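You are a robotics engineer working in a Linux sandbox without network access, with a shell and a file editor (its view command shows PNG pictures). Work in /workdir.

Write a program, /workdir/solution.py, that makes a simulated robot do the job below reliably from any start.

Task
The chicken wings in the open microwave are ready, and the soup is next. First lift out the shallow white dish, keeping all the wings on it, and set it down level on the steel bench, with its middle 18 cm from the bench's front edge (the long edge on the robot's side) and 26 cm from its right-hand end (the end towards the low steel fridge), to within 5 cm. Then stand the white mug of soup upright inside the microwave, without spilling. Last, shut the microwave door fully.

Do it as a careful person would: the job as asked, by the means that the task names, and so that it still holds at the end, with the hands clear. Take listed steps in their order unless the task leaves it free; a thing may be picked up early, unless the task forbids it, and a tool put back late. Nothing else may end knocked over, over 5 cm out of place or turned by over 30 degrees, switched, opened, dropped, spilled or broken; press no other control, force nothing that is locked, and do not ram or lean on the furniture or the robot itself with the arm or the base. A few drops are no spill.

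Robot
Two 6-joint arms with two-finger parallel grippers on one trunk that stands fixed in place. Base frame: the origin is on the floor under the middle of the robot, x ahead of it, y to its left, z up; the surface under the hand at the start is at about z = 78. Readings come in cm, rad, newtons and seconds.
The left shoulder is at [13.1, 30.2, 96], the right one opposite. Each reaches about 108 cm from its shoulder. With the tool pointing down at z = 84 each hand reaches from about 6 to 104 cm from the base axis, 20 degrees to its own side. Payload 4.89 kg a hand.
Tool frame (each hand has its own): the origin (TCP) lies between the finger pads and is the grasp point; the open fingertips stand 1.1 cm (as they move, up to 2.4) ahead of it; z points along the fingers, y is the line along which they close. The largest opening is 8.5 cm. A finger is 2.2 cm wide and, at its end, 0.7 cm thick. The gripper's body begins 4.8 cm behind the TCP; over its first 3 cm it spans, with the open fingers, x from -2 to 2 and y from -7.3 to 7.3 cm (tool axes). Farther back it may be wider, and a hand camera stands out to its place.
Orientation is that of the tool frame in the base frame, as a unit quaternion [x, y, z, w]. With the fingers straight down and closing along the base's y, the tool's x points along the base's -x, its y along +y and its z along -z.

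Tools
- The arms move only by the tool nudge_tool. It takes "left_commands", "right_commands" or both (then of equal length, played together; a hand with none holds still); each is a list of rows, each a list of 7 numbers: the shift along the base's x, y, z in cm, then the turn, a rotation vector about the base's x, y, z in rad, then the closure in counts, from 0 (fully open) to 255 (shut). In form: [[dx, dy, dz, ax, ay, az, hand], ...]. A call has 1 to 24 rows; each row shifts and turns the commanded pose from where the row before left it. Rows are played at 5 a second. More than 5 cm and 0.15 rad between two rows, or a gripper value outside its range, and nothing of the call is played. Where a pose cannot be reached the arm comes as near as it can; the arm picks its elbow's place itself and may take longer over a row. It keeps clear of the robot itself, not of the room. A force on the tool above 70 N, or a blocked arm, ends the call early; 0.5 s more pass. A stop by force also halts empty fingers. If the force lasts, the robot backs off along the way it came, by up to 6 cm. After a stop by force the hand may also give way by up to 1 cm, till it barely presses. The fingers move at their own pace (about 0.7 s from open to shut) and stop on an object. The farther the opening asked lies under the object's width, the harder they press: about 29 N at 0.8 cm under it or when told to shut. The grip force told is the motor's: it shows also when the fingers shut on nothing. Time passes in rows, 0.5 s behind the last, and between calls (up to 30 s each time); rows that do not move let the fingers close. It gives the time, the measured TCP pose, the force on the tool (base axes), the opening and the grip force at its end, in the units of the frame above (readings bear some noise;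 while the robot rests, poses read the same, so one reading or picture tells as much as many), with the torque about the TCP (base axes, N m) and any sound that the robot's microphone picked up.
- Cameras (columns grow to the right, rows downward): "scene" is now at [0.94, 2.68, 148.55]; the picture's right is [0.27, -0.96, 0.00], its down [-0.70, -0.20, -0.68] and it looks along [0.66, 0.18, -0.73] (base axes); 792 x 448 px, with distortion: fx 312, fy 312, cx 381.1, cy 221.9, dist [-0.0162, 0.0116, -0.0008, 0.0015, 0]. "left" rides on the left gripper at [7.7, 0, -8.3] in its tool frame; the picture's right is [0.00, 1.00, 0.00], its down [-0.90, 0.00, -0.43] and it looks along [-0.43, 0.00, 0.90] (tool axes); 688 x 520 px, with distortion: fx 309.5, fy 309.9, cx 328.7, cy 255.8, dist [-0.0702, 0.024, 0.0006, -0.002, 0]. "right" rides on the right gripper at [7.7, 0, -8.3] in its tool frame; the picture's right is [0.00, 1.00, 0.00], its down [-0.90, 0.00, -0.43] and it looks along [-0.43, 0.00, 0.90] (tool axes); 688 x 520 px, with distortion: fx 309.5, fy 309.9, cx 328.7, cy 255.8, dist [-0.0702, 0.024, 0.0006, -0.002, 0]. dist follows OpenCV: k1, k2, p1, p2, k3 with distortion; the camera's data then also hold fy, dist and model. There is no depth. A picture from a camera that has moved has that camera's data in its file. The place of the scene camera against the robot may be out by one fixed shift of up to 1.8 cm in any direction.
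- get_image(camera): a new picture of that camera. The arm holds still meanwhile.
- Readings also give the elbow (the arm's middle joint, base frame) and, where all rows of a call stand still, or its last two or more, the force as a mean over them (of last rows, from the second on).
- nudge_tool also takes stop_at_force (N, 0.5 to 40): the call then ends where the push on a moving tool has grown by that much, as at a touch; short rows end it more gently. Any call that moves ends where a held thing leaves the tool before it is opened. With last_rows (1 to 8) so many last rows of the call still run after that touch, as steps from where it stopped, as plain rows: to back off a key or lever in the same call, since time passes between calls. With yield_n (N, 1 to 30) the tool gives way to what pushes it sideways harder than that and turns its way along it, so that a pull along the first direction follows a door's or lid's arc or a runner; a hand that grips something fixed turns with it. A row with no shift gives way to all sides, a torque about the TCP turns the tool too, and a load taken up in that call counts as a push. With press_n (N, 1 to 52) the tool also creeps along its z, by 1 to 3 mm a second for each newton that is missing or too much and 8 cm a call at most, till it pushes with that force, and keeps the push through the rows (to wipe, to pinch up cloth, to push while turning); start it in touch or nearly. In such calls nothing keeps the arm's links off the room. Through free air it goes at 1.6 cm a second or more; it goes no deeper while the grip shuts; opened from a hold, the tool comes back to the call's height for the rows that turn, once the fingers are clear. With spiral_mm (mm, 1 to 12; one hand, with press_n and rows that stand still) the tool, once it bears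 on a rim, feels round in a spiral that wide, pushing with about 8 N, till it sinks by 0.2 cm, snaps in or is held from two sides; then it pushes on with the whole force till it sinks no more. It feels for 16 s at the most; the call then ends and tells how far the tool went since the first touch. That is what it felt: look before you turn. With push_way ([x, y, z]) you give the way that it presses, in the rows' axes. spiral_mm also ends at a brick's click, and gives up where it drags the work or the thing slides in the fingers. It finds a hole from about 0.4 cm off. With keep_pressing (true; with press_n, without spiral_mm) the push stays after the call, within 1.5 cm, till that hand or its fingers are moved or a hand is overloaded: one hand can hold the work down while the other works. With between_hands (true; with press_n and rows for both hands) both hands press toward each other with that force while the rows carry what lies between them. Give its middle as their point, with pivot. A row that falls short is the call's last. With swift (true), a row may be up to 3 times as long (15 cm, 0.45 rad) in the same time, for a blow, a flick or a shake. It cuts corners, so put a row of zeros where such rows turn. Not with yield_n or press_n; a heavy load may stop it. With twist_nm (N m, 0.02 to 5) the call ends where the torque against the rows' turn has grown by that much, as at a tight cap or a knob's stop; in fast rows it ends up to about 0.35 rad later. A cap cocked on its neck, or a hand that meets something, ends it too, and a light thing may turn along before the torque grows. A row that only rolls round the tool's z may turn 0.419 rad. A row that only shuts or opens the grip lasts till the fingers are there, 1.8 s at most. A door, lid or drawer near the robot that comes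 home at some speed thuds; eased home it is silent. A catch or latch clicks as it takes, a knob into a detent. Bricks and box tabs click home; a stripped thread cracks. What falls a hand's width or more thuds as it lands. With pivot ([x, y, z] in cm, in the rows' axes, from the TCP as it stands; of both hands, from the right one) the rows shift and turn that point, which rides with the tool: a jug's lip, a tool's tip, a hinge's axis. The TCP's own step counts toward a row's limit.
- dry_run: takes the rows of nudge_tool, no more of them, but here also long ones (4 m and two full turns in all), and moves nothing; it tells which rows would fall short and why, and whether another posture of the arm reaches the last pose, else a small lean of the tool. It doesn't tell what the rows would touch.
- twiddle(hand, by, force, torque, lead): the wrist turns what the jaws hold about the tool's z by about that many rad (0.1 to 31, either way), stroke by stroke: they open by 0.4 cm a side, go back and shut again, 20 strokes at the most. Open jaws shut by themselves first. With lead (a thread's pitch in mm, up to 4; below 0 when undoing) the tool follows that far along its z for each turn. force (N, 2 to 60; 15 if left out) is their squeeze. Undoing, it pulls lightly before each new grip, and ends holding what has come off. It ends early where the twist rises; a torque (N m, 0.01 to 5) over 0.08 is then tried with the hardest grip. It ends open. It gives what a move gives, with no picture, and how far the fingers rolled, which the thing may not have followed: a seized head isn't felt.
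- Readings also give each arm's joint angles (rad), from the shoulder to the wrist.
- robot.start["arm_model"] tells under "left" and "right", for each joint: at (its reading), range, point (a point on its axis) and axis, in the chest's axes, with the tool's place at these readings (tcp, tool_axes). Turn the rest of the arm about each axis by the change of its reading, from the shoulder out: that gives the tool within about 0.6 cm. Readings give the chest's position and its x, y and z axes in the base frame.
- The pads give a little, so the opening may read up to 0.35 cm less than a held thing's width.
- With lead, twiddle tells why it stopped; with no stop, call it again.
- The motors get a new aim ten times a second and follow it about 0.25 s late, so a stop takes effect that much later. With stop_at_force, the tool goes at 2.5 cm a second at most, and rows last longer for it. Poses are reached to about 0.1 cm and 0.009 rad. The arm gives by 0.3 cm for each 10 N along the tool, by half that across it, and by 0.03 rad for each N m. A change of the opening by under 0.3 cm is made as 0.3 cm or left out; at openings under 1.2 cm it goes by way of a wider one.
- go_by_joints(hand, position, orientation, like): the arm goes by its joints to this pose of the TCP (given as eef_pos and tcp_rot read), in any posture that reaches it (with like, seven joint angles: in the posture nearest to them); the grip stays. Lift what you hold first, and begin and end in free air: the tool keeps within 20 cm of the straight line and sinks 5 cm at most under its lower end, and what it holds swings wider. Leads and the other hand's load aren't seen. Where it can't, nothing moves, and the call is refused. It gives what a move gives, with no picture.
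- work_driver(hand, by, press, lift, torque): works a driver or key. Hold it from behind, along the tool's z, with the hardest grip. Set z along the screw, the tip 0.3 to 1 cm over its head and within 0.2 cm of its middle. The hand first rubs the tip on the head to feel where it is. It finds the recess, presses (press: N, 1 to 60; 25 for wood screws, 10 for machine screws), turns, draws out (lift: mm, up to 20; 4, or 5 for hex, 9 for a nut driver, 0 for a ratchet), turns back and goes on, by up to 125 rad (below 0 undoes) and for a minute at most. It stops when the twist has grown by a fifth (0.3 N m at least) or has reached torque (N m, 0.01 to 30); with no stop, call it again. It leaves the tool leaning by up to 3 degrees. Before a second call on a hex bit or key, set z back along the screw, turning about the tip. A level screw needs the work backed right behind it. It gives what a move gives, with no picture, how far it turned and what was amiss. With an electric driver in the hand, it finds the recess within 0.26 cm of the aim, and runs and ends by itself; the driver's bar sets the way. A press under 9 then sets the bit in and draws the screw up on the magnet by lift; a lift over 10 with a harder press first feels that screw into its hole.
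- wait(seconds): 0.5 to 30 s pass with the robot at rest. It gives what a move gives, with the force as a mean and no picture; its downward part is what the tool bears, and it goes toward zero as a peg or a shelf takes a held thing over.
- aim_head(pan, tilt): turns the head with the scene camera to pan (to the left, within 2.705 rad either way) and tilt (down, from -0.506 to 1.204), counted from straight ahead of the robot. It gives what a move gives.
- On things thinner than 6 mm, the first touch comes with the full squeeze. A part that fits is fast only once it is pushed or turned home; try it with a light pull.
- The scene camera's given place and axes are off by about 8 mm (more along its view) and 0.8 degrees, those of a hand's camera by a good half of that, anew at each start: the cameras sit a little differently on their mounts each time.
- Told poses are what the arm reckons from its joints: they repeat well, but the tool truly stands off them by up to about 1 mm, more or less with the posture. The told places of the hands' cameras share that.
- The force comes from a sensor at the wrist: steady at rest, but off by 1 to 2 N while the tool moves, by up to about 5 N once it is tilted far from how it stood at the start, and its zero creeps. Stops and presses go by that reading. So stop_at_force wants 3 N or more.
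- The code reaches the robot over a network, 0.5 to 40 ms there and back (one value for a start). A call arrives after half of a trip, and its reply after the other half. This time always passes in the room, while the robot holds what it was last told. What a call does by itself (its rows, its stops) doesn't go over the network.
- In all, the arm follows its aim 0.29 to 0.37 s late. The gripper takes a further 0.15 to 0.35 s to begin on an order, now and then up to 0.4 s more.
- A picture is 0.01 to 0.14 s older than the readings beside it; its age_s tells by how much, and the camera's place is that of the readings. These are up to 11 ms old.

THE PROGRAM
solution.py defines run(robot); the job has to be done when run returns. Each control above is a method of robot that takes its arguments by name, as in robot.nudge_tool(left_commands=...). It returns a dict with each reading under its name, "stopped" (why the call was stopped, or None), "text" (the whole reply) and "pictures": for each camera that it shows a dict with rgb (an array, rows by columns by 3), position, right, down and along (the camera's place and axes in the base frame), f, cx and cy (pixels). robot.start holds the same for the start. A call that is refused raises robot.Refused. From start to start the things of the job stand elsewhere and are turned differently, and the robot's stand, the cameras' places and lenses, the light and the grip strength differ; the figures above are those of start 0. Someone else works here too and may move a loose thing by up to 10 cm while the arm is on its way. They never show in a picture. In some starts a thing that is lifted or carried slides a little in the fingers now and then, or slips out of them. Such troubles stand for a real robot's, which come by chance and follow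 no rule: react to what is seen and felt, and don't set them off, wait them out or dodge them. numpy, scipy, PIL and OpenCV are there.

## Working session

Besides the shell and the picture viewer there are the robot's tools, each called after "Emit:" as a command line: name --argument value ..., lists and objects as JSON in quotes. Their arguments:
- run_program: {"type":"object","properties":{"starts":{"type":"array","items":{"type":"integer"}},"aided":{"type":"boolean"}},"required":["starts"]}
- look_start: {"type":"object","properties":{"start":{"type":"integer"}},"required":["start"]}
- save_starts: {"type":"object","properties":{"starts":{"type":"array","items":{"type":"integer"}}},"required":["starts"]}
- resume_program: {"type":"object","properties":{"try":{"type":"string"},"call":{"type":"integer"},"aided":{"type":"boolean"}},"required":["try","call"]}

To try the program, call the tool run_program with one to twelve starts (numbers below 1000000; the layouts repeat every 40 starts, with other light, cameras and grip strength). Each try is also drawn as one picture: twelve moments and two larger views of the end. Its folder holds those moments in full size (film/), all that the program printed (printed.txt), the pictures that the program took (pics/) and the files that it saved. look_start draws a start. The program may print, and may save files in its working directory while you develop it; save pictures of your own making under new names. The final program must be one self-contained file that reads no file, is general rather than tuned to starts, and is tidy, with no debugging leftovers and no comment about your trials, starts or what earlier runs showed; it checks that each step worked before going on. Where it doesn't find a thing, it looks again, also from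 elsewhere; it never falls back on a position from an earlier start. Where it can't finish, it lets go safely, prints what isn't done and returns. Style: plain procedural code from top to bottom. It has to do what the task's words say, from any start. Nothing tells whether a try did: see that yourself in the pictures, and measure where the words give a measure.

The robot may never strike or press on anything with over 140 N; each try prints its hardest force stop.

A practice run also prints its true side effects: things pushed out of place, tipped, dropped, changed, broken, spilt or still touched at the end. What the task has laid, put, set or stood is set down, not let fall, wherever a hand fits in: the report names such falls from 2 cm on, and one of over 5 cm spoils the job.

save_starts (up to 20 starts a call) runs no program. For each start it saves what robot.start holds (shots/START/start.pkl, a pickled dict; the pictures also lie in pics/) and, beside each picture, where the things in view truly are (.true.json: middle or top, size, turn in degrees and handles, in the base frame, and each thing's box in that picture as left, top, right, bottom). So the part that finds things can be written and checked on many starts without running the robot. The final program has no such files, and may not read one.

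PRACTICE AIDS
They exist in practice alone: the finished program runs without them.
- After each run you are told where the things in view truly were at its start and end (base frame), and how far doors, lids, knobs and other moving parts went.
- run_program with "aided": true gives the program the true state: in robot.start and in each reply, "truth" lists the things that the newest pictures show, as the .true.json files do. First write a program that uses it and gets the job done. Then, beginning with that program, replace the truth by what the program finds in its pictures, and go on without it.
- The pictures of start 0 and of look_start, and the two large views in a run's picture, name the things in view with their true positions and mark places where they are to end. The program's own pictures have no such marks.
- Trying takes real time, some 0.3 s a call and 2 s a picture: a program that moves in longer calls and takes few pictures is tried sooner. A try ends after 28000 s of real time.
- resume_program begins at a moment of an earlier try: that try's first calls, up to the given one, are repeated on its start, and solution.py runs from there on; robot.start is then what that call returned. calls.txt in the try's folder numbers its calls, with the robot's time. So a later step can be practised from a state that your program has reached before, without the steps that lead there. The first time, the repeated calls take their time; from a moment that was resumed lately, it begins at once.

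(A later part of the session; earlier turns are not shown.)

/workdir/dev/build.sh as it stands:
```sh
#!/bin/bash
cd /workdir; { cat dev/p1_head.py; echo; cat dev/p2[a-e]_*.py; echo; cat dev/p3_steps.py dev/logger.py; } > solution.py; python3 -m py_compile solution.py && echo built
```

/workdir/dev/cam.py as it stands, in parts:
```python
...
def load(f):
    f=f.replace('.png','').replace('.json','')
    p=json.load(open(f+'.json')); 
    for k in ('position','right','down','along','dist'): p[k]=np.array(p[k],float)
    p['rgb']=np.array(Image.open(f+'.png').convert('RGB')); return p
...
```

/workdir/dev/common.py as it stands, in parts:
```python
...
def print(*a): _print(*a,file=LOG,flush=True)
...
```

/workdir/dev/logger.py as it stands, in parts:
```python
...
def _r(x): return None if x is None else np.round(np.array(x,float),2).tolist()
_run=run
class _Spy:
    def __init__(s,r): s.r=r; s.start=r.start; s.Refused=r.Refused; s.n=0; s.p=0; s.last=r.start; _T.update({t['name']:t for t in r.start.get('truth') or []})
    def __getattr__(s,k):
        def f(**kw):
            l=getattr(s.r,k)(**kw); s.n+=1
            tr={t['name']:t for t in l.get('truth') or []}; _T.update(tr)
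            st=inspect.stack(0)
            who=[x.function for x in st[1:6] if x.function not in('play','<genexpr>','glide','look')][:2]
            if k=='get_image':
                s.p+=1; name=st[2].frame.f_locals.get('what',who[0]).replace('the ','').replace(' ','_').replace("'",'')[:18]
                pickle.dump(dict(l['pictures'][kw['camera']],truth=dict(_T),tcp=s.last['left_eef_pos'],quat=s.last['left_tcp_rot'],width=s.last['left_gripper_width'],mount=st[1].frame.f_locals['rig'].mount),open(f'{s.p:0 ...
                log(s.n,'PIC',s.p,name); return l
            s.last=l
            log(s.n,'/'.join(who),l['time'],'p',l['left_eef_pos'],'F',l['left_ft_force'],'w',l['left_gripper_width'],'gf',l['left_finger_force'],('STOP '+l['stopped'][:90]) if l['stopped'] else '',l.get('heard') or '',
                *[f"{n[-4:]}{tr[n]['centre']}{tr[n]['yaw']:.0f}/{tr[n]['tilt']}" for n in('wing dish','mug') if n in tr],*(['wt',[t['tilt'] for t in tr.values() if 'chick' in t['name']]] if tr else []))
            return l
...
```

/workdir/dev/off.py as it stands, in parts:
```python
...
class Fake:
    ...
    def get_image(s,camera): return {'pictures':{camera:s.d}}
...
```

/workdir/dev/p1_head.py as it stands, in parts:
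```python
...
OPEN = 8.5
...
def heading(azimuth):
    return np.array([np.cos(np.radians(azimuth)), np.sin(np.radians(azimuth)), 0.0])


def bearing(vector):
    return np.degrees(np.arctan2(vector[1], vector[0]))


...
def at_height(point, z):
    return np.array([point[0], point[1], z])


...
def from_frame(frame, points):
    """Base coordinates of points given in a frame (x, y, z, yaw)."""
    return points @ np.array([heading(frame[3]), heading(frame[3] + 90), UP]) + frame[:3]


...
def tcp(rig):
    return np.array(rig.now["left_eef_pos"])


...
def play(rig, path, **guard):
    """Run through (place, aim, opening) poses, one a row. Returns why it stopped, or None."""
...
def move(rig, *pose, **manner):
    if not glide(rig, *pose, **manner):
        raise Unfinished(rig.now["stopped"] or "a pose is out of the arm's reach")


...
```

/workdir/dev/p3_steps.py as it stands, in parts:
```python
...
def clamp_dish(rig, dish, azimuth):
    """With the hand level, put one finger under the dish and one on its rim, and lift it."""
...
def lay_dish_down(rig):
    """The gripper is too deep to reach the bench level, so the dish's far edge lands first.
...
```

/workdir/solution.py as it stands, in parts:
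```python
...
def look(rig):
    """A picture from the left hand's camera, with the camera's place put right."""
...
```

```bash
cd /workdir; cat dev/off.py dev/stats.py dev/lg.sh dev/views.py; ls runs/019_start100 runs/019_start100/*; cat runs/019_start100/calls.txt | cut -c1-200
```

```text
# offline harness
import pickle,glob,sys,re,numpy as np,cv2
from PIL import Image
src=open('/workdir/dev/p1_head.py').read().replace('from scipy.optimize','from scipy.ndimage import map_coordinates\nfrom scipy.optimize',1) if 'map_coordinates' not in open('/workdir/dev/p1_head.py').read() else open('/workdir/dev/p1_head.py').read()
exec(src)
for f in sorted(glob.glob('/workdir/dev/p2*.py')): exec(compile(open(f).read(),f,'exec'))
class Fake:
    def __init__(s,d): s.d=d
    def get_image(s,camera): return {'pictures':{camera:s.d}}
def rigof(f,mount=None):
    d=pickle.load(open(f,'rb'))
    # the tool's attitude from the camera's axes (the quaternion is rounded)
    return SimpleNamespace(robot=Fake(d),now={'left_eef_pos':d['tcp'],'left_tcp_rot':d['quat'],'left_gripper_width':d['width']},mount=np.zeros(3) if mount is None else mount,truth=d.get('truth'),opening=OPEN,shoulder=np.array([13.1,30.2,96]))
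def over(view,outs,box=None,sc=2,rot=True):
    im=cv2.resize(view.rgb,None,fx=sc,fy=sc,interpolation=cv2.INTER_CUBIC)
    for X,col in outs:
        X=np.array(X,float); X=X.mean(1) if X.ndim==3 else X
        for u in (project(view,X)+.5)*sc-.5:
            if np.abs(u).max()<1e4: cv2.circle(im,(int(round(u[0])),int(round(u[1]))),1 if sc>2 else 0,col,-1) if sc>2 else cv2.rectangle(im,(int(round(u[0])),int(round(u[1]))),(int(round(u[0]))+1,int(round(u[1]))+1),col,-1)
    if box is not None:
        box=[int(b*sc) for b in box]; im=np.pad(im,((600,600),(600,600),(0,0)))[box[1]+600:box[3]+600,box[0]+600:box[2]+600]
    return im[::-1,::-1] if rot else im
def mont(ims,nc,f='/tmp/m.png'):
    h=max(i.shape[0] for i in ims); w=max(i.shape[1] for i in ims)
    W=np.zeros((h*((len(ims)+nc-1)//nc),w*nc,3),np.uint8)
    for k,i in enumerate(ims): W[h*(k//nc):h*(k//nc)+i.shape[0],w*(k%nc):w*(k%nc)+i.shape[1]]=i
    Image.fromarray(W).save(f)
RUNS=sorted(glob.glob('/workdir/runs/011_*')+glob.glob('/workdir/runs/013_*'))
def pk(run,name): return sorted(glob.glob(f'{run}/*_{name}.pkl'))
def tmug(T):
    m=T['mug']; return at_height(np.array(m['centre'])-1.9*heading(m['yaw']),m['centre'][2]-4.7),m['yaw']
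def toven(T): return np.array([98.7,T['prep bench']['top'][1]-8.95,95.3,0])
np.set_printoptions(precision=2,suppress=True,linewidth=170)
_M={}
def mount(run):
    if run not in _M:
        rig=rigof(pk(run,'oven')[0]); _M[run]=find_mount_error(rig,look(rig))
    return _M[run]
def tdish(T): return np.array(T['wing dish']['centre'])-1.4*UP
import sys,re,collections,numpy as np,os
S=collections.defaultdict(list)
for r in sys.argv[1:]:
    pic='';prev=''; ev=[]
    for l in open(r+'/log.txt'):
        if ' PIC ' in l: pic=l.split()[-1]; pic+='2' if pic==prev and 'look_at' in pic else ''; prev=pic; n=l.split()[-2]; continue
        m=re.match(r'\s+SEE find_(\w+) (None|\[.*?\]|\S+)(?: err (\[.*?\]|\S+))? q (\[.*?\])',l)
        if not m: continue
        name,val,err,q=m.groups(); q=eval(q)
        if val=='None': ev.append(f'{n}:{pic}/{name} None {l.split(" q ")[1].strip()}'); continue
        e=list(np.atleast_1d(eval(err))) if err else []
        if name=='oven': v=eval(val); e=[v[0]-98.7,(v[1]+8.95-43+2.5)%5-2.5,v[2]-95.3,v[3]]
        if name=='bench': v=eval(val); e=[v[0]-24.5,(v[1]+64-43+2.5)%5-2.5,v[3]]
        if name=='door_angle': e=[float(val)-85]
        if name=='handle': q=q+[q[0]/max(q[1],.01)]
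        S[(pic+('1' if n=='1' else ''),name,len(e))].append(e+q)
    if ev: print(os.path.basename(r),*ev,sep='\n    ')
np.set_printoptions(precision=2,suppress=True,linewidth=200)
for (p,n,k),a in S.items():
    a=np.array(a); print(f'{p[:14]:14s} {n:10s} {len(a):3d}',*(['mean',a[:,:k].mean(0),'max',abs(a[:,:k]).max(0)] if k else []),'qmin',a[:,k:].min(0))
#!/bin/bash
# lg.sh RUN [grep pattern]
sed -E 's/, /,/g; s/stopped in row [0-9]+( \(left hand\))?: //; s/the force on the tool changed by as much as was asked[^ ]*.{0,40} (dish|mug)/force \1/; s/the force on the tool changed.*/force/; s/  +/ /g; s/^([0-9]+) (move|feel|set_fingers)\/([a-z_]+)/\1 \2:\3/; s/move://' runs/$1/log.txt | grep -E "${2:-.}"
import sys,glob,pickle,numpy as np
from PIL import Image
nc=int(sys.argv[1]); w=int(sys.argv[2]); fs=sys.argv[3:]; h=int(w*520/688)
W=Image.new('RGB',(w*nc,h*((len(fs)+nc-1)//nc)))
for k,f in enumerate(fs):
    a=pickle.load(open(f,'rb'))['rgb']; a=a[::-1,::-1] if a.shape[1]==688 else a
    W.paste(Image.fromarray(a).resize((w,int(w*a.shape[0]/a.shape[1])),Image.LANCZOS),(w*(k%nc),h*(k//nc)))
W.save('/tmp/m.png')
runs/019_start100/01_microwave.pkl
runs/019_start100/02_fingertips.pkl
runs/019_start100/03_microwave.pkl
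runs/019_start100/04_benchs_corner.pkl
runs/019_start100/05_dish_in_microwave.pkl
runs/019_start100/06_drag_dish_out.pkl
runs/019_start100/07_mug.pkl
runs/019_start100/08_dish_in_microwave.pkl
runs/019_start100/09_take_dish_out.pkl
runs/019_start100/10_dish_on_bench.pkl
runs/019_start100/11_a_free_spot_before.pkl
runs/019_start100/12_mug.pkl
runs/019_start100/13_look_at_mug_from_a.pkl
runs/019_start100/14_look_at_mug_from_a.pkl
runs/019_start100/15_put_mug_in.pkl
runs/019_start100/16_mug_upright_in_mic.pkl
runs/019_start100/17_door.pkl
runs/019_start100/calls.txt
runs/019_start100/film.png
runs/019_start100/log.txt
runs/019_start100/printed.txt
runs/019_start100/solution.py

runs/019_start100:
01_microwave.pkl
02_fingertips.pkl
03_microwave.pkl
04_benchs_corner.pkl
05_dish_in_microwave.pkl
06_drag_dish_out.pkl
07_mug.pkl
08_dish_in_microwave.pkl
09_take_dish_out.pkl
10_dish_on_bench.pkl
11_a_free_spot_before.pkl
12_mug.pkl
13_look_at_mug_from_a.pkl
14_look_at_mug_from_a.pkl
15_put_mug_in.pkl
16_mug_upright_in_mic.pkl
17_door.pkl
calls.txt
film
film.png
log.txt
pics
printed.txt
solution.py

runs/019_start100/film:
00_0s.png
01_13s.png
02_32s.png
03_46s.png
04_69s.png
05_80s.png
06_98s.png
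07_114s.png
08_136s.png
09_154s.png
10_185s.png
11_201s.png

runs/019_start100/pics:
000_left.json
000_left.png
000_right.json
000_right.png
000_scene.json
000_scene.png
004_left.json
004_left.png
006_left.json
006_left.png
008_left.json
008_left.png
011_left.json
011_left.png
014_left.json
014_left.png
016_left.json
016_left.png
027_left.json
027_left.png
030_left.json
030_left.png
040_left.json
040_left.png
064_left.json
064_left.png
067_left.json
067_left.png
069_left.json
069_left.png
072_left.json
072_left.png
075_left.json
075_left.png
091_left.json
091_left.png
106_left.json
106_left.png
110_left.json
110_left.png
1 2.8 s nudge_tool
2 6.5 s nudge_tool
3 6.5 s get_image
4 7.9 s nudge_tool
5 8.0 s get_image
6 9.0 s nudge_tool
7 9.1 s get_image
8 12.9 s nudge_tool
9 12.9 s get_image
10 19.4 s nudge_tool
11 19.4 s get_image
12 21.4 s nudge_tool
13 21.4 s get_image
14 26.3 s nudge_tool
15 28.3 s nudge_tool
16 31.6 s nudge_tool
17 33.3 s nudge_tool
18 34.3 s nudge_tool
19 37.5 s nudge_tool
20 40.8 s nudge_tool
21 40.8 s get_image
22 46.1 s nudge_tool
23 46.1 s get_image
24 51.1 s nudge_tool
25 55.9 s nudge_tool
26 57.7 s go_by_joints
27 62.3 s nudge_tool
28 67.0 s nudge_tool
29 68.8 s nudge_tool
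30 68.8 s get_image
31 70.8 s nudge_tool
32 74.6 s nudge_tool
33 75.6 s nudge_tool
34 78.2 s nudge_tool
35 80.5 s nudge_tool
36 85.7 s nudge_tool
37 89.3 s nudge_tool
38 91.3 s nudge_tool
39 94.6 s nudge_tool
40 97.6 s nudge_tool
41 100.6 s nudge_tool
42 102.6 s nudge_tool
43 107.3 s nudge_tool
44 111.9 s nudge_tool
45 113.7 s go_by_joints
46 119.1 s nudge_tool
47 119.1 s get_image
48 121.7 s nudge_tool
49 121.7 s get_image
50 124.4 s nudge_tool
51 124.4 s get_image
52 128.1 s nudge_tool
53 128.1 s get_image
54 131.5 s nudge_tool
55 134.7 s nudge_tool
56 134.7 s get_image
57 135.8 s nudge_tool
58 139.3 s nudge_tool
59 141.1 s nudge_tool
60 142.7 s nudge_tool
61 145.1 s nudge_tool
62 147.4 s nudge_tool
63 149.6 s nudge_tool
64 151.8 s nudge_tool
65 154.4 s nudge_tool
66 156.2 s nudge_tool
67 158.8 s nudge_tool
68 160.7 s nudge_tool
69 160.7 s get_image
70 162.6 s nudge_tool
71 166.0 s nudge_tool
72 168.1 s nudge_tool
73 169.7 s nudge_tool
74 172.7 s nudge_tool
75 176.9 s nudge_tool
76 179.8 s nudge_tool
77 181.6 s nudge_tool
78 184.7 s nudge_tool
79 186.9 s nudge_tool
80 192.1 s nudge_tool
81 192.1 s get_image
82 195.6 s nudge_tool
83 198.8 s nudge_tool
84 198.9 s get_image
85 200.5 s nudge_tool
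```

```bash
cd /workdir; dev/lg.sh 019_start100 | sed -n 1,75p | cut -c1-220; python3 dev/views.py 2 688 runs/019_start100/08_*.pkl runs/019_start100/09_*.pkl runs/019_start100/10_*.pkl runs/019_start102/10_*.pkl
```

```text
1 park_right_arm/run 2.8 p [36.37,42.62,130.42] F [-0.1,0.2,-0.2] w 8.51 gf 0.2 dish[111.3,31.4,96.7]-90/0 mug[31.9,34.8,82.7]57/0 wt []
2 look_for 6.5 p [53.97,26.99,115.03] F [-0.5,-3.9,-2.9] w 8.51 gf 0.1 dish[111.3,31.4,96.7]-90/0 mug[31.9,34.8,82.7]57/0 wt []
3 PIC 1 microwave
 SEE find_oven [97.8,34.37,95.15,-0.66] q [0.84]
4 look_for 7.9 p [55.64,20.84,114.06] F [0.4,-4.5,-2.8] w 8.51 gf 0.1 dish[111.3,31.4,96.7]-90/0 mug[31.9,34.8,82.7]57/0 wt []
5 PIC 2 fingertips
 SEE find_mount_error [-0.52,-0.35,0.56] q [0.98]
6 look_for 9.0 p [55.63,20.84,114.19] F [0.6,-3.9,-3.8] w 8.51 gf 0.1 dish[111.3,31.4,96.7]-90/0 mug[31.9,34.8,82.7]57/0 wt []
7 PIC 3 microwave
 SEE find_oven [98.54,34.08,95.54,-0.71] q [0.82]
8 look_for 12.9 p [36.3,15.88,118.61] F [1.2,-0.1,0.0] w 8.51 gf 0.1 dish[111.3,31.4,96.7]-90/0 mug[31.9,34.8,82.7]57/0 wt []
9 PIC 4 benchs_corner
 SEE find_bench [24.45,-20.9,78.0,0.6] q [0.77,0.78]
10 look_for 19.4 p [86.55,28.2,110.52] F [-0.1,-1.7,-0.9] w 8.51 gf 0.1 dish[111.3,31.4,96.7]-90/0 mug[31.9,34.8,82.7]57/0 wt [0]
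11 PIC 5 dish_in_microwave
 SEE find_dish_rim [111.24,31.12,95.45] err [-0.06,-0.28,0.15] q [0.9,0.89]
 SEE find_gap -5.71 err -5.71 q []
12 drag_dish_out 21.4 p [98.0,28.54,102.86] F [0.5,-1.6,0.0] w 1.72 gf 0.1 dish[111.3,31.4,96.7]-90/0 mug[31.9,34.8,82.7]57/0 wt [0,0]
13 PIC 6 drag_dish_out
 SEE find_dish_rim [111.27,31.1,95.46] err [-0.03,-0.3,0.16] q [0.8,0.8]
14 feel:drag_dish_out 26.3 p [100.67,28.92,98.18] F [0.5,-1.6,0.1] w 1.72 gf 0.0 STOP force mug[31.9,34.8,82.7]57/0 wt [0,0]
15 set_fingers:drag_dish_out 28.3 p [100.55,28.87,98.09] F [2.7,-1.4,1.2] w 0.4 gf 18.3 dish[111.2,31.4,96.7]-90/0 mug[31.9,34.8,82.7]57/0 wt [0,0]
16 drag_dish_out 31.6 p [94.43,25.89,98.2] F [0.0,-1.2,-4.3] w 0.4 gf 18.1 dish[103.6,31.9,96.7]-70/0 mug[31.9,34.8,82.7]57/0 wt [0,0]
17 set_fingers:drag_dish_out 33.3 p [94.46,25.89,98.36] F [0.1,-1.7,-0.9] w 1.67 gf 0.0 dish[103.6,31.9,96.7]-70/0 mug[31.9,34.8,82.7]57/0 wt [0,0]
18 drag_dish_out 34.3 p [92.43,24.68,102.75] F [0.5,-0.7,-1.0] w 1.67 gf 0.0 dish[103.6,31.9,96.7]-70/0 mug[31.9,34.8,82.7]57/0 wt [0,0]
19 look_for 37.5 p [64.4,20.21,110.68] F [0.9,-0.6,-0.8] w 8.51 gf 0.0 dish[103.6,31.9,96.7]-70/0 mug[31.9,34.8,82.7]57/0 wt []
20 look_for 40.8 p [36.27,15.84,118.5] F [0.8,0.4,-0.2] w 8.51 gf 0.0 dish[103.6,31.9,96.7]-70/0 mug[31.9,34.8,82.7]57/0 wt []
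21 PIC 7 mug
 SEE find_mug_rim [31.15,33.09,78.44] err [0.28,-0.12,0.44] q [0.94,1.0]
22 look_for 46.1 p [86.57,28.28,110.52] F [0.0,-1.0,-0.9] w 8.51 gf 0.2 dish[103.6,31.9,96.7]-70/0 mug[31.9,34.8,82.7]57/0 wt [0,0]
23 PIC 8 dish_in_microwave
 SEE find_dish_rim [103.66,31.68,95.4] err [0.06,-0.22,0.1] q [0.92,0.77]
 SEE find_gap 10.29 err -9.71 q []
24 flip_wrist 51.1 p [63.78,10.11,108.87] F [2.0,-1.0,-0.4] w 8.51 gf 0.0 dish[103.6,31.9,96.7]-70/0 mug[31.9,34.8,82.7]57/0 wt []
25 flip_wrist 55.9 p [40.9,-7.96,107.26] F [2.8,0.1,-0.5] w 8.51 gf 0.1 dish[103.6,31.9,96.7]-70/0 mug[31.9,34.8,82.7]57/0 wt []
26 flip_wrist/take_dish_out 57.7 p [40.84,-7.96,127.74] F [1.8,-3.2,-4.3] w 8.51 gf 0.1 dish[103.6,31.9,96.7]-70/0 mug[31.9,34.8,82.7]57/0 wt []
27 take_dish_out 62.3 p [54.74,6.21,119.21] F [2.3,-5.1,-3.7] w 8.51 gf 0.0 dish[103.6,31.9,96.7]-70/0 mug[31.9,34.8,82.7]57/0 wt []
28 take_dish_out 67.0 p [68.39,20.49,110.54] F [0.1,-5.7,-4.1] w 8.51 gf 0.1 dish[103.6,31.9,96.7]-70/0 mug[31.9,34.8,82.7]57/0 wt []
29 take_dish_out 68.8 p [81.1,27.16,109.34] F [-0.3,-5.8,-4.6] w 8.51 gf 0.0 dish[103.6,31.9,96.7]-70/0 mug[31.9,34.8,82.7]57/0 wt [0,0]
30 PIC 9 take_dish_out
 SEE find_dish_rim [103.67,32.16,95.52] err [0.07,0.26,0.22] q [0.73,0.88]
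31 clamp_dish 70.8 p [88.46,29.12,96.81] F [0.2,-4.9,-4.3] w 4.4 gf 0.0 dish[103.6,31.9,96.7]-70/0 mug[31.9,34.8,82.7]57/0 wt [0,0]
32 feel:clamp_dish 74.6 p [94.36,30.23,96.88] F [0.1,-6.0,-4.3] w 4.4 gf 0.1 dish[103.6,31.9,96.7]-70/0 mug[31.9,34.8,82.7]57/0 wt [0,0]
33 clamp_dish 75.6 p [94.35,30.28,96.62] F [0.0,-5.9,-4.2] w 4.4 gf 0.1 dish[103.6,31.9,96.7]-70/0 mug[31.9,34.8,82.7]57/0 wt [0,0]
34 set_fingers:clamp_dish 78.2 p [94.36,30.29,96.62] F [0.7,-5.3,-3.9] w 2.68 gf 18.9 dish[103.6,31.9,96.7]-70/1 mug[31.9,34.8,82.7]57/0 wt [1,1]
35 clamp_dish/take_dish_out 80.5 p [94.32,30.29,99.68] F [0.2,-5.3,-10.4] w 2.64 gf 19.9 dish[103.6,32.0,99.9]-69/1 mug[31.9,34.8,82.7]57/0 wt [1,1]
36 carry_dish 85.7 p [34.13,6.65,99.66] F [1.0,-4.6,-10.1] w 2.64 gf 19.9 dish[43.3,4.7,99.2]-91/3 mug[31.9,34.8,82.7]57/0 wt [3,3]
37 lay_dish_down 89.3 p [34.15,6.7,84.97] F [0.6,-4.1,-8.3] w 2.64 gf 19.6 dish[43.2,4.8,83.0]-91/12 mug[31.9,34.8,82.7]57/0 wt [12,12]
38 feel:lay_dish_down 91.3 p [34.1,6.72,83.36] F [1.1,-4.6,-8.8] w 2.64 gf 20.0 dish[43.1,4.9,81.4]-91/12 mug[31.9,34.8,82.7]57/0 wt [12,12]
39 lay_dish_down/carry_dish 94.6 p [35.61,6.39,83.37] F [-0.5,-3.4,-5.3] w 7.13 gf 1.6 dish[43.2,4.8,80.4]-91/6 mug[31.9,34.8,82.7]57/0 wt [6,6]
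40 lay_dish_down/carry_dish 97.6 p [36.93,6.21,82.65] F [0.3,-2.4,-4.2] w 8.36 gf 0.9 dish[43.3,4.8,80.2]-91/5 mug[31.9,34.8,82.7]57/0 wt [5,5]
41 lay_dish_down 100.6 p [32.62,6.96,82.68] F [2.7,-2.3,-4.8] w 8.32 gf 0.0 dish[40.4,5.2,79.6]-91/1 mug[31.9,34.8,82.7]57/0 wt [1,1]
42 lay_dish_down 102.6 p [31.55,7.15,100.75] F [0.7,-2.2,-1.8] w 8.32 gf 0.1 dish[40.5,5.1,79.4]-90/0 mug[31.9,34.8,82.7]57/0 wt [0,0]
43 flip_wrist 107.3 p [36.18,-0.34,114.26] F [2.3,-3.0,-2.9] w 8.32 gf 0.1 dish[40.5,5.1,79.4]-90/0 mug[31.9,34.8,82.7]57/0 wt [0,0]
44 flip_wrist 111.9 p [40.97,-8.02,127.76] F [2.1,-3.6,-4.7] w 8.32 gf 0.2 dish[40.5,5.1,79.4]-90/0 mug[31.9,34.8,82.7]57/0 wt []
45 flip_wrist/carry_dish 113.7 p [40.89,-7.92,107.33] F [2.7,-0.9,-0.8] w 8.32 gf 0.0 dish[40.5,5.1,79.4]-90/0 mug[31.9,34.8,82.7]57/0 wt [0,0]
46 look_for 119.1 p [44.22,5.22,107.99] F [-0.2,-0.5,0.2] w 8.32 gf 0.0 dish[40.5,5.1,79.4]-90/0 mug[31.9,34.8,82.7]57/0 wt [0,60]
47 PIC 10 dish_on_bench
 SEE find_dish_rim [40.72,5.09,77.88] err [0.22,-0.01,-0.12] q [0.91,0.94]
48 look_for 121.7 p [60.35,22.53,111.58] F [0.0,-0.6,-0.8] w 8.32 gf 0.1 dish[40.5,5.1,79.4]-90/0 mug[31.9,34.8,82.7]57/0 wt [0,0]
49 PIC 11 a_free_spot_before
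 SEE find_free_spot [71.72,24.41,78.0] q []
50 look_for 124.4 p [36.3,15.87,118.52] F [0.5,0.0,-0.3] w 8.32 gf 0.0 dish[40.5,5.1,79.4]-90/0 mug[31.9,34.8,82.7]57/0 wt [0,0]
51 PIC 12 mug
 SEE find_mug_rim [31.13,33.09,78.36] err [0.26,-0.11,0.36] q [0.98,1.0]
52 look_at_mug_from_above 128.1 p [32.26,27.17,104.01] F [0.8,-0.1,0.0] w 8.32 gf 0.0 dish[40.5,5.1,79.4]-90/0 mug[31.9,34.8,82.7]57/0 wt [0,0]
53 PIC 13 look_at_mug_from_a
 SEE find_mug_rim [31.01,33.22,78.26] err [0.15,0.01,0.26] q [1.0,1.0]
 SEE find_handle 58.0 err 1.0 q [0.36,0.2]
54 look_at_mug_from_above 131.5 p [31.69,30.2,99.09] F [0.2,-0.2,0.2] w 8.32 gf 0.1 dish[40.5,5.1,79.4]-90/0 mug[31.9,34.8,82.7]57/0 wt [60,0]
55 look_at_mug_from_above 134.7 p [30.92,33.19,94.28] F [0.2,0.2,0.3] w 8.32 gf 0.1 dish[40.5,5.1,79.4]-90/0 mug[31.9,34.8,82.7]57/0 wt [60,0]
56 PIC 14 look_at_mug_from_a
 SEE find_mug_rim [30.97,33.33,78.11] err [0.11,0.13,0.11] q [0.99,0.99]
57 grasp_mug 135.8 p [30.99,33.34,91.11] F [0.5,-0.5,0.4] w 8.32 gf 0.1 dish[40.5,5.1,79.4]-90/0 mug[31.9,34.8,82.7]57/0 wt [60,0]
58 feel:grasp_mug 139.3 p [31.01,33.34,84.64] F [0.1,0.6,0.3] w 8.32 gf 0.1 dish[40.5,5.1,79.4]-90/0 mug[31.9,34.8,82.7]57/0 wt [60,0]
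```

View /tmp/m.png

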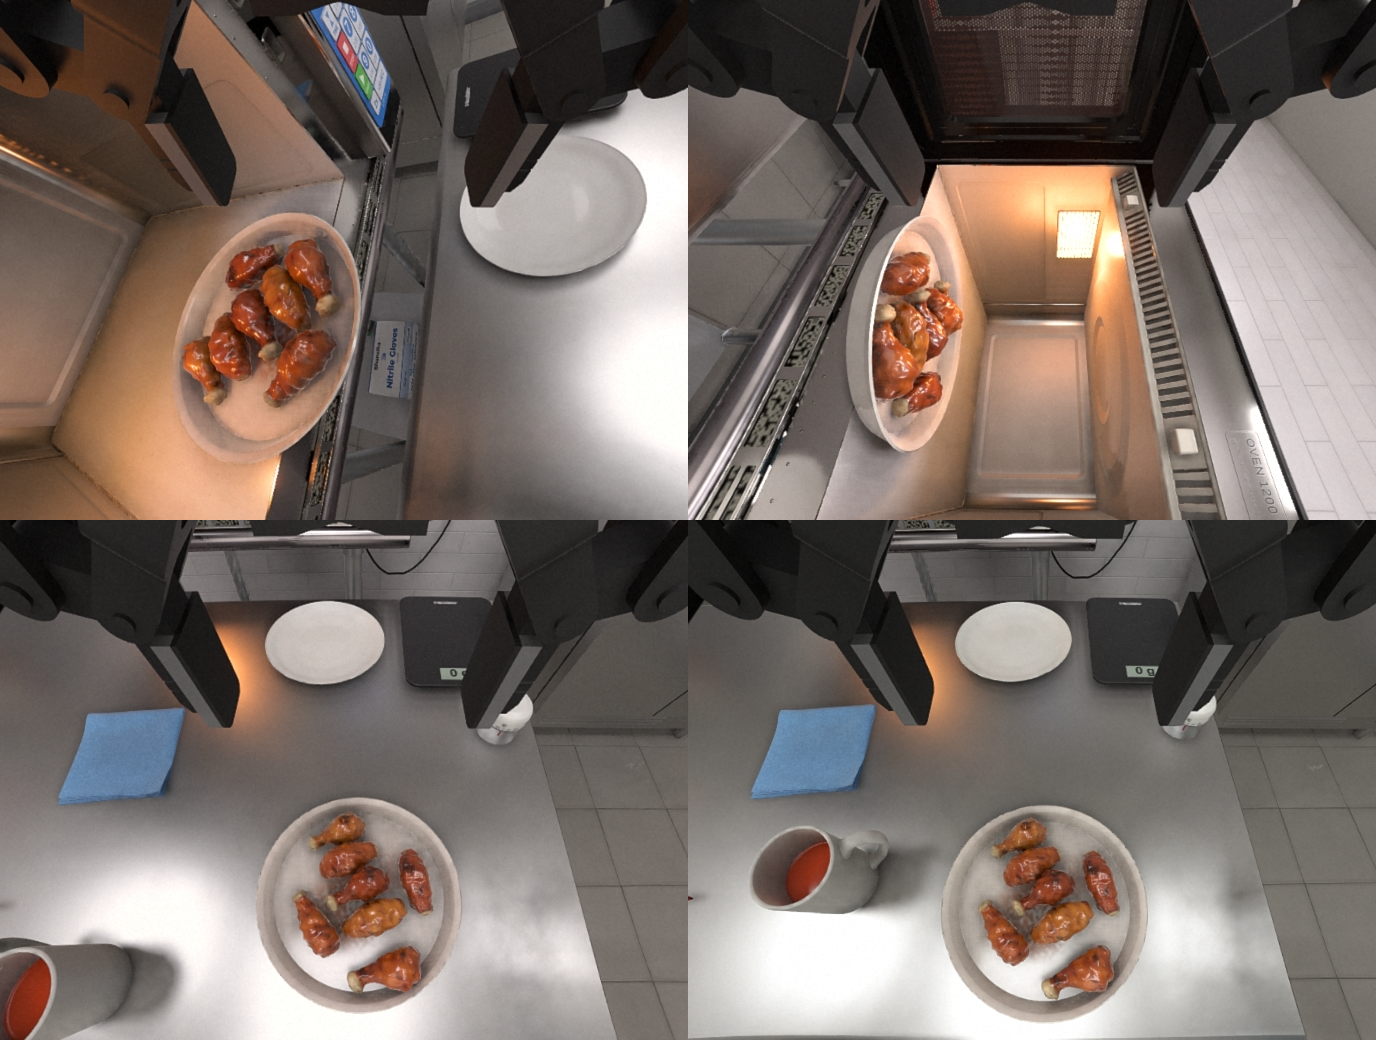

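```bash
cd /workdir; python3 - <<'E'
import json,glob
f=sorted(glob.glob('shots/*/pics/*left.true.json')+glob.glob('shots/*/pics/*scene.true.json'))[:40]
for x in f[:2]:
    d=json.load(open(x)); 
    for t in (d if isinstance(d,list) else d.get('things',d)):
        if 'chick' in t['name'] or 'dish' in t['name']: print(x[-30:],t)
E
cat dev/wings.py | head -40; cat runs/019_start100/printed.txt
```

```text
hots/0/pics/000_left.true.json {'name': 'wing dish', 'centre': [111.2, 36.4, 96.7], 'size': [22.4, 22.4, 2.7], 'yaw': -90.0, 'tilt': 0, 'foot_top_z': [95.3, 98.0], 'box': [252, 468, 347, 525]}
ots/0/pics/000_scene.true.json {'name': 'wing dish', 'centre': [111.2, 36.4, 96.7], 'size': [22.4, 22.4, 2.7], 'yaw': -90.0, 'tilt': 0, 'foot_top_z': [95.3, 98.0], 'box': [343, 74, 404, 105]}
import sys,glob; sys.path.insert(0,'/workdir/dev')
from cam import *
def ortho(p,c,z,yaw,h=12.5,n=250):
    g=np.linspace(h,-h,n); X,Y=np.meshgrid(g,g,indexing='ij'); a=np.radians(yaw+90)
    uv=proj(p,np.c_[c[0]+(X*np.cos(a)-Y*np.sin(a)).ravel(),c[1]+(X*np.sin(a)+Y*np.cos(a)).ravel(),np.full(X.size,z)]).reshape(n,n,2).astype(np.float32)
    return cv2.remap(p['rgb'],uv[...,0],uv[...,1],cv2.INTER_CUBIC)
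ims=[]
for d in sys.argv[1:]:
    p=pickle.load(open(glob.glob(d+'/*_bench.pkl')[0],'rb')); t=p['truth']['wing dish']
    im=ortho(p,t['centre'],80.7,t['yaw']); cv2.putText(im,d.split('start')[1],(3,20),0,0.7,(0,0,255),2); ims.append(im)
while len(ims)%5: ims.append(ims[0]*0)
Image.fromarray(np.vstack([np.hstack(ims[k:k+5]) for k in range(0,len(ims),5)])).save('/tmp/m.png')
Stopped: a pose is out of the arm's reach. Not done: shut the door.
```

```bash
cd /workdir; python3 - <<'E'
import re
s=open('dev/logger.py').read()
s=s.replace("*(['wt',[t['tilt'] for t in tr.values() if 'chick' in t['name']]] if tr else []))",
 "*(['wt',_wings(l)] if tr else []))")
s=s.replace("_run=run\n","""_run=run
def _wings(l):
    T=l.get('truth') or []; d=[t for t in T if t['name']=='wing dish']; out=[]
    for t in T:
        if 'chick' in t['name'] and d:
            q=from_frame([0,0,0,-d[0]['yaw']-90],np.array(t['centre'])-d[0]['centre'])
            out.append(f"{t['size'][0]}:({q[0]:.1f} {q[1]:.1f} {q[2]:.1f})/{t['tilt']}")
    return ' '.join(out)
""")
open('dev/logger.py','w').write(s)
E
cat > dev/res.sh <<'E'
#!/bin/bash
# res.sh BODYFILE : build a solution that runs BODY(rig) from a resumed state
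cd /workdir; { cat dev/p1_head.py; echo; cat dev/p2[a-e]_*.py; echo; cat dev/p3_steps.py; cat $1; cat dev/logger.py; } > solution.py; python3 -m py_compile solution.py && echo built
E
chmod +x dev/res.sh
cat > /tmp/b1.py <<'E'

def run(robot):
    rig = SimpleNamespace(robot=robot, now=robot.start, aim=(11.29, 0, -90), opening=OPEN, held=None,
                          shoulder=np.array([5.9,42,96]), mount=np.array([-0.52,-0.35,0.56]), spot=None, clicked=False)
    oven=np.array([98.54,34.08,95.54,-0.71]); goal=np.array([42.2,5.3,78]); dish=np.array([103.67,32.16,98.18-2.85])
    _play=play
    def play2(rig,path,**g):
        r=_play(rig,path,**g); look(rig); return r
    globals()['play']=play2
    look(rig)
    clamp_dish(rig,dish,11.29)
    azimuth = bearing(goal - rig.shoulder) + 35.5
    over_goal = at_height(goal, tcp(rig)[2]) - 8.2 * heading(azimuth)
    move(rig, over_goal, (azimuth, 4, -90), step=4.3, bend=3.5 * heading(oven[3] + 110))
    lay_dish_down(rig)
E
dev/res.sh /tmp/b1.py
```

```text
built
```

Emit:
resume_program --try "019_start100" --call 29 --aided true

```text
start 100: the program ran to its end; ended at 103 s after 24 calls; force stops 0; side effects: none; picture: runs/020_start100/film.png
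truly, at the start (base frame, cm): wing dish middle [111.3, 31.4, 96.7], turned -90.0 degrees; prep bench top [59.5, 43.0, 78.0], turned -90.0 degrees; mug middle [31.9, 34.8, 82.7], turned 57.0 degrees; microwave top [118.9, 33.8, 95.3], turned -90.0 degrees; microwave door middle [75.4, 52.3, 108.2], turned to 85.0 degrees (shut 0.0, open 105.0); dial middle [64.0, -15.0, 82.8], turned to 0.0 degrees (shut 0.0, open 355.0); kitchen timer middle [64.0, -15.0, 79.7], turned -110.0 degrees
truly, at the end (base frame, cm): wing dish middle [41.2, 5.1, 79.4], turned -90.0 degrees; prep bench top [59.5, 43.0, 78.0], turned -90.0 degrees; mug middle [31.9, 34.8, 82.7], turned 57.0 degrees; microwave top [118.9, 33.8, 95.3], turned -90.0 degrees; microwave door middle [75.4, 52.3, 108.2], turned to 85.0 degrees (shut 0.0, open 105.0); chicken drumette middle [35.0, 2.4, 80.2], turned 107.0 degrees; chicken drumette middle [37.6, 10.1, 80.1], turned 33.0 degrees; chicken wing flat middle [38.2, 3.5, 80.0], turned -68.0 degrees; chicken drumette middle [41.4, 5.3, 80.3], turned 115.0 degrees; chicken wing flat middle [44.7, 6.3, 80.2], turned -70.0 degrees; chicken wing flat middle [42.3, -1.2, 80.1], turned -166.0 degrees; chicken drumette middle [48.1, 7.8, 80.1], turned 113.0 degrees; utensil drawer middle [42.5, 14.0, 66.7], slid to 0.0 (shut 0.0, open 36.0); dial middle [64.0, -15.0, 82.8], turned to 0.0 degrees (shut 0.0, open 355.0); kitchen timer middle [64.0, -15.0, 79.7], turned -110.0 degrees
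truly, parts that move: microwave door turns from 0 (shut) to 105 (open) degrees: 85 at the start, 85 to 85 on the way, 85 at the end; dial turns from 0 (shut) to 355 (open) degrees: 0 at the start, 0 to 0 on the way, 0 at the end; defrost key slides from 0 (shut) to 2 (open) mm: -0 at the start, -0 to -0 on the way, -0 at the end; half power key slides from 0 (shut) to 2 (open) mm: -0 at the start, -0 to -0 on the way, -0 at the end; medium power key slides from 0 (shut) to 2 (open) mm: -0 at the start, -0 to -0 on the way, -0 at the end; full power key slides from 0 (shut) to 2 (open) mm: -0 at the start, -0 to -0 on the way, -0 at the end; number one key slides from 0 (shut) to 2 (open) mm: -0 at the start, -0 to -0 on the way, -0 at the end; time key slides from 0 (shut) to 2 (open) mm: -0 at the start, -0 to -0 on the way, -0 at the end
```

```bash
cd /workdir; dev/lg.sh 020_start100 | grep -v PIC | sed -E 's/mug\[[^ ]* //' | cut -c1-330
```

```text
2 play2/move 70.7 p [88.47,29.1,96.87] F [-0.4,-5.7,-4.7] w 4.4 gf 0.1 dish[103.6,31.9,96.7]-70/0 wt 7.9:(-6.3 -2.7 0.8)/0 7.6:(-4.0 5.0 0.7)/0 7.5:(-3.2 -1.6 0.6)/0 7.6:(0.1 0.2 0.9)/0 7.7:(1.1 -6.3 0.7)/0 7.4:(3.5 1.2 0.8)/0 7.3:(6.8 2.7 0.7)/0
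4 play2/feel 74.6 p [94.35,30.38,96.85] F [-0.2,-5.9,-4.4] w 4.4 gf 0.1 dish[103.6,31.9,96.7]-70/0 wt 7.6:(-4.0 5.0 0.7)/0 7.9:(-6.3 -2.7 0.8)/0 7.5:(-3.2 -1.6 0.6)/0 7.6:(0.1 0.2 0.9)/0 7.4:(3.5 1.2 0.8)/0 7.7:(1.1 -6.3 0.7)/0 7.3:(6.8 2.7 0.7)/0
6 play2/move 75.7 p [94.39,30.28,96.73] F [-0.1,-5.4,-4.4] w 4.4 gf 0.0 dish[103.6,31.9,96.7]-70/0 wt 7.6:(-4.0 5.0 0.7)/0 7.9:(-6.3 -2.7 0.8)/0 7.5:(-3.2 -1.6 0.6)/0 7.6:(0.1 0.2 0.9)/0 7.4:(3.5 1.2 0.8)/0 7.7:(1.1 -6.3 0.7)/0 7.3:(6.8 2.7 0.7)/0
8 set_fingers:clamp_dish 78.4 p [94.36,30.29,96.63] F [0.3,-4.9,-4.6] w 2.68 gf 18.4 dish[103.6,31.9,96.7]-70/1 wt 7.6:(-4.0 5.0 0.7)/1 7.9:(-6.3 -2.7 0.8)/1 7.5:(-3.2 -1.6 0.7)/1 7.6:(-0.0 0.2 1.0)/1 7.4:(3.5 1.2 0.9)/1 7.7:(1.1 -6.3 0.8)/1 7.3:(6.8 2.7 0.9)/1
9 play2/clamp_dish 80.7 p [94.36,30.3,99.72] F [-0.4,-5.3,-10.8] w 2.68 gf 19.2 dish[103.6,31.9,99.9]-70/2 wt 7.6:(-4.0 5.0 0.7)/2 7.9:(-6.4 -2.7 0.8)/2 7.5:(-3.2 -1.6 0.6)/2 7.6:(-0.0 0.2 1.0)/2 7.4:(3.5 1.2 0.9)/2 7.7:(1.1 -6.3 0.8)/2 7.3:(6.8 2.7 1.0)/2
11 play2/move 86.0 p [34.14,6.68,99.71] F [1.4,-5.2,-10.0] w 2.68 gf 19.6 dish[43.3,4.8,99.2]-91/3 wt 7.6:(-4.0 5.0 1.0)/3 7.9:(-6.3 -2.7 1.2)/3 7.5:(-3.2 -1.6 0.8)/3 7.6:(0.1 0.2 0.9)/3 7.4:(3.6 1.2 0.6)/3 7.7:(1.1 -6.3 0.5)/3 7.3:(7.0 2.7 0.4)/3
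13 play2/move 89.7 p [34.18,6.72,85.0] F [1.0,-4.2,-8.8] w 2.68 gf 19.7 dish[43.2,4.9,83.1]-91/12 wt 7.6:(-3.8 4.9 1.7)/12 7.9:(-6.1 -2.7 2.1)/12 7.5:(-3.1 -1.7 1.3)/12 7.6:(0.2 0.2 0.9)/12 7.4:(3.6 1.2 0.1)/12 7.7:(1.2 -6.3 0.3)/12 7.3:(6.9 2.7 -0.6)/12
15 play2/feel 91.8 p [34.16,6.78,83.32] F [1.0,-4.1,-9.0] w 2.68 gf 19.8 dish[43.2,4.9,81.4]-91/12 wt 7.6:(-3.8 4.9 1.7)/12 7.9:(-6.1 -2.7 2.1)/12 7.5:(-3.1 -1.7 1.3)/12 7.6:(0.2 0.2 0.9)/12 7.4:(3.6 1.2 0.0)/12 7.7:(1.1 -6.3 0.3)/12 7.3:(6.9 2.7 -0.7)/12
17 play2/lay_dish_down 95.0 p [35.68,6.44,83.43] F [-0.6,-3.5,-5.4] w 7.13 gf 1.2 dish[43.3,4.9,80.4]-91/7 wt 7.6:(-3.9 4.9 1.3)/7 7.9:(-6.2 -2.7 1.5)/7 7.5:(-3.2 -1.7 1.0)/7 7.6:(0.1 0.1 0.9)/7 7.4:(3.6 1.2 0.4)/7 7.7:(1.2 -6.4 0.4)/7 7.3:(7.0 2.7 0.0)/7
19 play2/lay_dish_down 98.2 p [36.98,6.2,82.66] F [0.1,-2.2,-4.1] w 8.4 gf 1.3 dish[43.3,4.9,80.2]-91/5 wt 7.6:(-3.9 4.9 1.2)/5 7.5:(-3.2 -1.7 0.9)/5 7.9:(-6.2 -2.8 1.4)/5 7.6:(0.1 0.1 0.9)/5 7.4:(3.6 1.2 0.5)/5 7.7:(1.2 -6.4 0.5)/5 7.3:(7.0 2.7 0.2)/5
21 play2/move 101.3 p [32.62,7.04,82.66] F [2.4,-3.3,-3.9] w 8.32 gf 0.0 dish[40.4,5.3,79.6]-91/1 wt 7.6:(-3.8 4.9 0.8)/1 7.9:(-6.2 -2.7 1.0)/1 7.5:(-3.2 -1.7 0.7)/1 7.6:(0.1 0.2 0.9)/1 7.4:(3.6 1.3 0.7)/1 7.7:(1.1 -6.3 0.6)/1 7.3:(7.0 2.7 0.6)/1
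23 play2/move 103.4 p [31.62,7.15,100.78] F [1.3,-2.8,-1.9] w 8.32 gf 0.1 dish[41.2,5.1,79.4]-90/0 wt 7.9:(-6.2 -2.7 0.8)/0 7.6:(-3.6 5.0 0.7)/0 7.5:(-3.0 -1.6 0.6)/0 7.6:(0.2 0.2 0.9)/0 7.4:(3.5 1.2 0.8)/0 7.7:(1.1 -6.3 0.7)/0 7.3:(6.9 2.7 0.7)/0
```

```bash
cd /workdir; for r in runs/019_* runs/018_* runs/017_*; do echo -n "$(basename $r) "; dev/lg.sh $(basename $r) 'lay_dish_down' | tail -4 | sed -E 's/.* p (\[[^ ]*\]) .*dish(\[[^ ]*).*/\2/' | tr '\n' ' '; echo; done
```

```text
019_start100 [43.2,4.8,80.4]-91/6 [43.3,4.8,80.2]-91/5 [40.4,5.2,79.6]-91/1 [40.5,5.1,79.4]-90/0 
019_start101 [43.7,4.5,80.4]-91/6 [43.8,4.4,80.1]-91/4 [40.5,4.9,79.6]-91/1 [41.2,4.7,79.4]-90/0 
019_start102 [41.7,10.4,80.5]-87/7 [41.6,10.5,80.3]-87/6 [38.9,10.7,79.6]-87/1 [38.4,10.6,79.4]-86/0 
019_start103 [43.4,6.2,80.4]-89/7 [43.5,6.1,80.2]-88/5 [40.5,6.5,79.6]-88/1 [41.0,6.4,79.4]-88/0 
019_start104 [44.0,14.9,80.3]-83/6 [44.1,14.9,80.1]-83/4 [42.0,14.8,79.4]-83/0 [42.0,14.8,79.4]-83/0 
019_start105 [42.3,9.5,80.5]-89/7 [42.3,9.5,80.3]-89/6 [42.1,9.4,79.4]-88/0 [42.1,9.4,79.4]-88/0 
019_start106 [42.4,5.3,80.4]-91/7 [42.4,5.3,80.1]-92/5 [41.8,5.4,79.4]-91/0 [41.8,5.4,79.4]-91/0 
019_start107 [43.1,5.0,80.4]-90/7 [43.1,5.0,80.2]-90/5 [40.3,5.4,79.5]-91/1 [41.1,5.2,79.4]-90/0 
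019_start112 [43.3,4.9,80.4]-91/7 [43.4,4.8,80.1]-90/5 [40.4,5.3,79.6]-90/1 [41.1,5.1,79.4]-90/0 
019_start91 [43.8,4.0,80.3]-90/6 [43.7,4.0,79.9]-90/4 [40.4,4.6,79.5]-90/1 [41.0,4.4,79.4]-90/0 
018_start0 [43.0,9.9,80.5]-87/7 [43.1,9.9,80.4]-87/6 [40.3,10.1,79.6]-87/2 [40.8,10.0,79.4]-87/0 
018_start3 [43.7,24.8,80.4]-72/7 [43.6,24.8,80.2]-72/6 [40.9,24.2,79.6]-72/1 [41.7,24.3,79.4]-71/0 
017_start12 [44.9,4.5,80.2]-96/6 [45.1,4.5,79.8]-96/3 [41.7,5.0,79.4]-96/0 [41.8,5.0,79.4]-96/0 
017_start18 [44.2,9.8,80.3]-90/6 [44.3,9.7,80.1]-89/4 [41.1,9.9,79.6]-90/1 [41.6,9.7,79.4]-89/0 
017_start31 
017_start32 [45.1,4.6,80.2]-95/5 [45.2,4.6,79.7]-95/2 [42.2,5.1,79.4]-95/0 [42.2,5.1,79.4]-95/0 
017_start7 [44.5,4.8,80.2]-95/6 [44.6,4.8,80.0]-95/4 [41.2,5.3,79.6]-96/1 [41.5,5.3,79.4]-96/0 
017_start9 [44.8,4.7,80.3]-95/6 [44.9,4.7,79.9]-95/3 [43.8,4.9,79.4]-95/0 [43.8,4.9,79.4]-95/0 
```

```bash
cd /workdir; cat > /tmp/b1.py <<'E'

def run(robot):
    az=np.degrees(np.arctan2(5.3-42,42.2-5.9))+35.5
    rig = SimpleNamespace(robot=robot, now=robot.start, aim=(az, 42, -90), opening=OPEN, held=None,
                          shoulder=np.array([5.9,42,96]), mount=np.array([-0.52,-0.35,0.56]), spot=None, clicked=False)
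    p=tcp(rig)
    for k in range(1,15):
        play(rig,[(p-(0.5*k-0.25)*heading(az),rig.aim,OPEN),(p-0.5*k*heading(az),rig.aim,OPEN)])
        if k in(4,8): look(rig); robot.get_image(camera='scene') if 0 else 0
E
dev/res.sh /tmp/b1.py
```

```text
built
```

Emit:
resume_program --try "019_start100" --call 40 --aided true

```text
start 100: the program ran to its end; ended at 112 s after 16 calls; force stops 0; side effects: none; picture: runs/021_start100/film.png
truly, at the start (base frame, cm): wing dish middle [111.3, 31.4, 96.7], turned -90.0 degrees; prep bench top [59.5, 43.0, 78.0], turned -90.0 degrees; mug middle [31.9, 34.8, 82.7], turned 57.0 degrees; microwave top [118.9, 33.8, 95.3], turned -90.0 degrees; microwave door middle [75.4, 52.3, 108.2], turned to 85.0 degrees (shut 0.0, open 105.0); dial middle [64.0, -15.0, 82.8], turned to 0.0 degrees (shut 0.0, open 355.0); kitchen timer middle [64.0, -15.0, 79.7], turned -110.0 degrees
truly, at the end (base frame, cm): wing dish middle [39.2, 5.4, 79.4], turned -91.0 degrees; prep bench top [59.5, 43.0, 78.0], turned -90.0 degrees; mug middle [31.9, 34.8, 82.7], turned 57.0 degrees; microwave top [118.9, 33.8, 95.3], turned -90.0 degrees; microwave door middle [75.4, 52.3, 108.2], turned to 85.0 degrees (shut 0.0, open 105.0); chicken drumette middle [35.5, 10.5, 80.1], turned 33.0 degrees; chicken drumette middle [32.9, 2.8, 80.2], turned 106.0 degrees; chicken wing flat middle [36.0, 3.8, 80.0], turned -67.0 degrees; chicken drumette middle [39.2, 5.6, 80.3], turned 114.0 degrees; chicken wing flat middle [42.7, 6.6, 80.2], turned -70.0 degrees; chicken wing flat middle [40.2, -0.9, 80.1], turned -167.0 degrees; chicken drumette middle [46.2, 8.0, 80.1], turned 112.0 degrees; utensil drawer middle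 [42.5, 14.0, 66.7], slid to 0.0 (shut 0.0, open 36.0); dial middle [64.0, -15.0, 82.8], turned to 0.0 degrees (shut 0.0, open 355.0); kitchen timer middle [64.0, -15.0, 79.7], turned -110.0 degrees; microfibre cloth middle [59.5, 39.5, 78.3], its own corners [[51.4, 46.6, 78.1], [51.4, 46.0, 78.3], [51.8, 46.1, 78.4], [52.1, 46.4, 78.6]], 27% lying open
truly, parts that move: microwave door turns from 0 (shut) to 105 (open) degrees: 85 at the start, 85 to 85 on the way, 85 at the end; dial turns from 0 (shut) to 355 (open) degrees: 0 at the start, 0 to 0 on the way, 0 at the end; full power key slides from 0 (shut) to 2 (open) mm: -0 at the start, -0 to -0 on the way, -0 at the end; medium power key slides from 0 (shut) to 2 (open) mm: -0 at the start, -0 to -0 on the way, -0 at the end; time key slides from 0 (shut) to 2 (open) mm: -0 at the start, -0 to -0 on the way, -0 at the end; half power key slides from 0 (shut) to 2 (open) mm: -0 at the start, -0 to -0 on the way, -0 at the end; defrost key slides from 0 (shut) to 2 (open) mm: -0 at the start, -0 to -0 on the way, -0 at the end; stop key slides from 0 (shut) to 2 (open) mm: -0 at the start, -0 to -0 on the way, -0 at the end
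```

```bash
cd /workdir; dev/lg.sh 021_start100 | grep -v PIC | sed -E 's/mug\[[^ ]* //; s/ wt .*//' | cut -c1-330; python3 dev/views.py 2 688 runs/021_start100/0*.pkl
```

```text
1 run/run 98.6 p [36.51,6.29,82.67] F [1.0,-2.5,-4.5] w 8.36 gf 0.7 dish[43.3,4.8,80.0]-91/4
2 run/run 99.7 p [35.92,6.41,82.64] F [1.0,-2.7,-4.7] w 8.36 gf 1.0 dish[43.2,4.8,79.7]-91/2
3 run/run 100.7 p [35.51,6.47,82.63] F [1.5,-2.9,-4.9] w 8.32 gf 0.0 dish[43.2,4.8,79.6]-91/1
4 run/run 101.7 p [35.02,6.57,82.64] F [2.0,-2.3,-4.6] w 8.32 gf 0.0 dish[42.8,4.8,79.6]-91/1
6 run/run 102.8 p [34.51,6.64,82.63] F [2.3,-3.0,-4.8] w 8.32 gf 0.0 dish[42.3,4.9,79.6]-91/1
7 run/run 103.8 p [33.97,6.72,82.66] F [2.5,-2.4,-4.5] w 8.32 gf 0.0 dish[41.8,5.0,79.6]-91/1
8 run/run 104.9 p [33.48,6.84,82.65] F [2.4,-2.7,-4.6] w 8.32 gf 0.1 dish[41.3,5.1,79.6]-91/1
9 run/run 105.9 p [32.96,6.93,82.71] F [1.4,-2.7,-4.5] w 8.32 gf 0.0 dish[40.7,5.2,79.6]-91/1
11 run/run 107.0 p [32.52,6.94,82.65] F [2.2,-2.7,-4.9] w 8.32 gf 0.1 dish[40.3,5.2,79.6]-91/1
12 run/run 108.0 p [32.09,7.14,82.57] F [2.1,-2.2,-4.9] w 8.32 gf 0.0 dish[39.9,5.3,79.5]-91/1
13 run/run 109.1 p [31.53,7.12,82.67] F [2.6,-2.5,-4.4] w 8.32 gf 0.0 dish[39.3,5.3,79.6]-91/1
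14 run/run 110.1 p [30.95,7.29,82.78] F [1.7,-2.0,-1.3] w 8.32 gf 0.1 dish[39.2,5.4,79.4]-91/0
15 run/run 111.1 p [30.52,7.28,82.58] F [1.1,-2.0,-1.2] w 8.32 gf 0.1 dish[39.2,5.4,79.4]-91/0
16 run/run 112.2 p [30.06,7.49,82.72] F [1.2,-2.7,-1.7] w 8.32 gf 0.0 dish[39.2,5.4,79.4]-91/0
```

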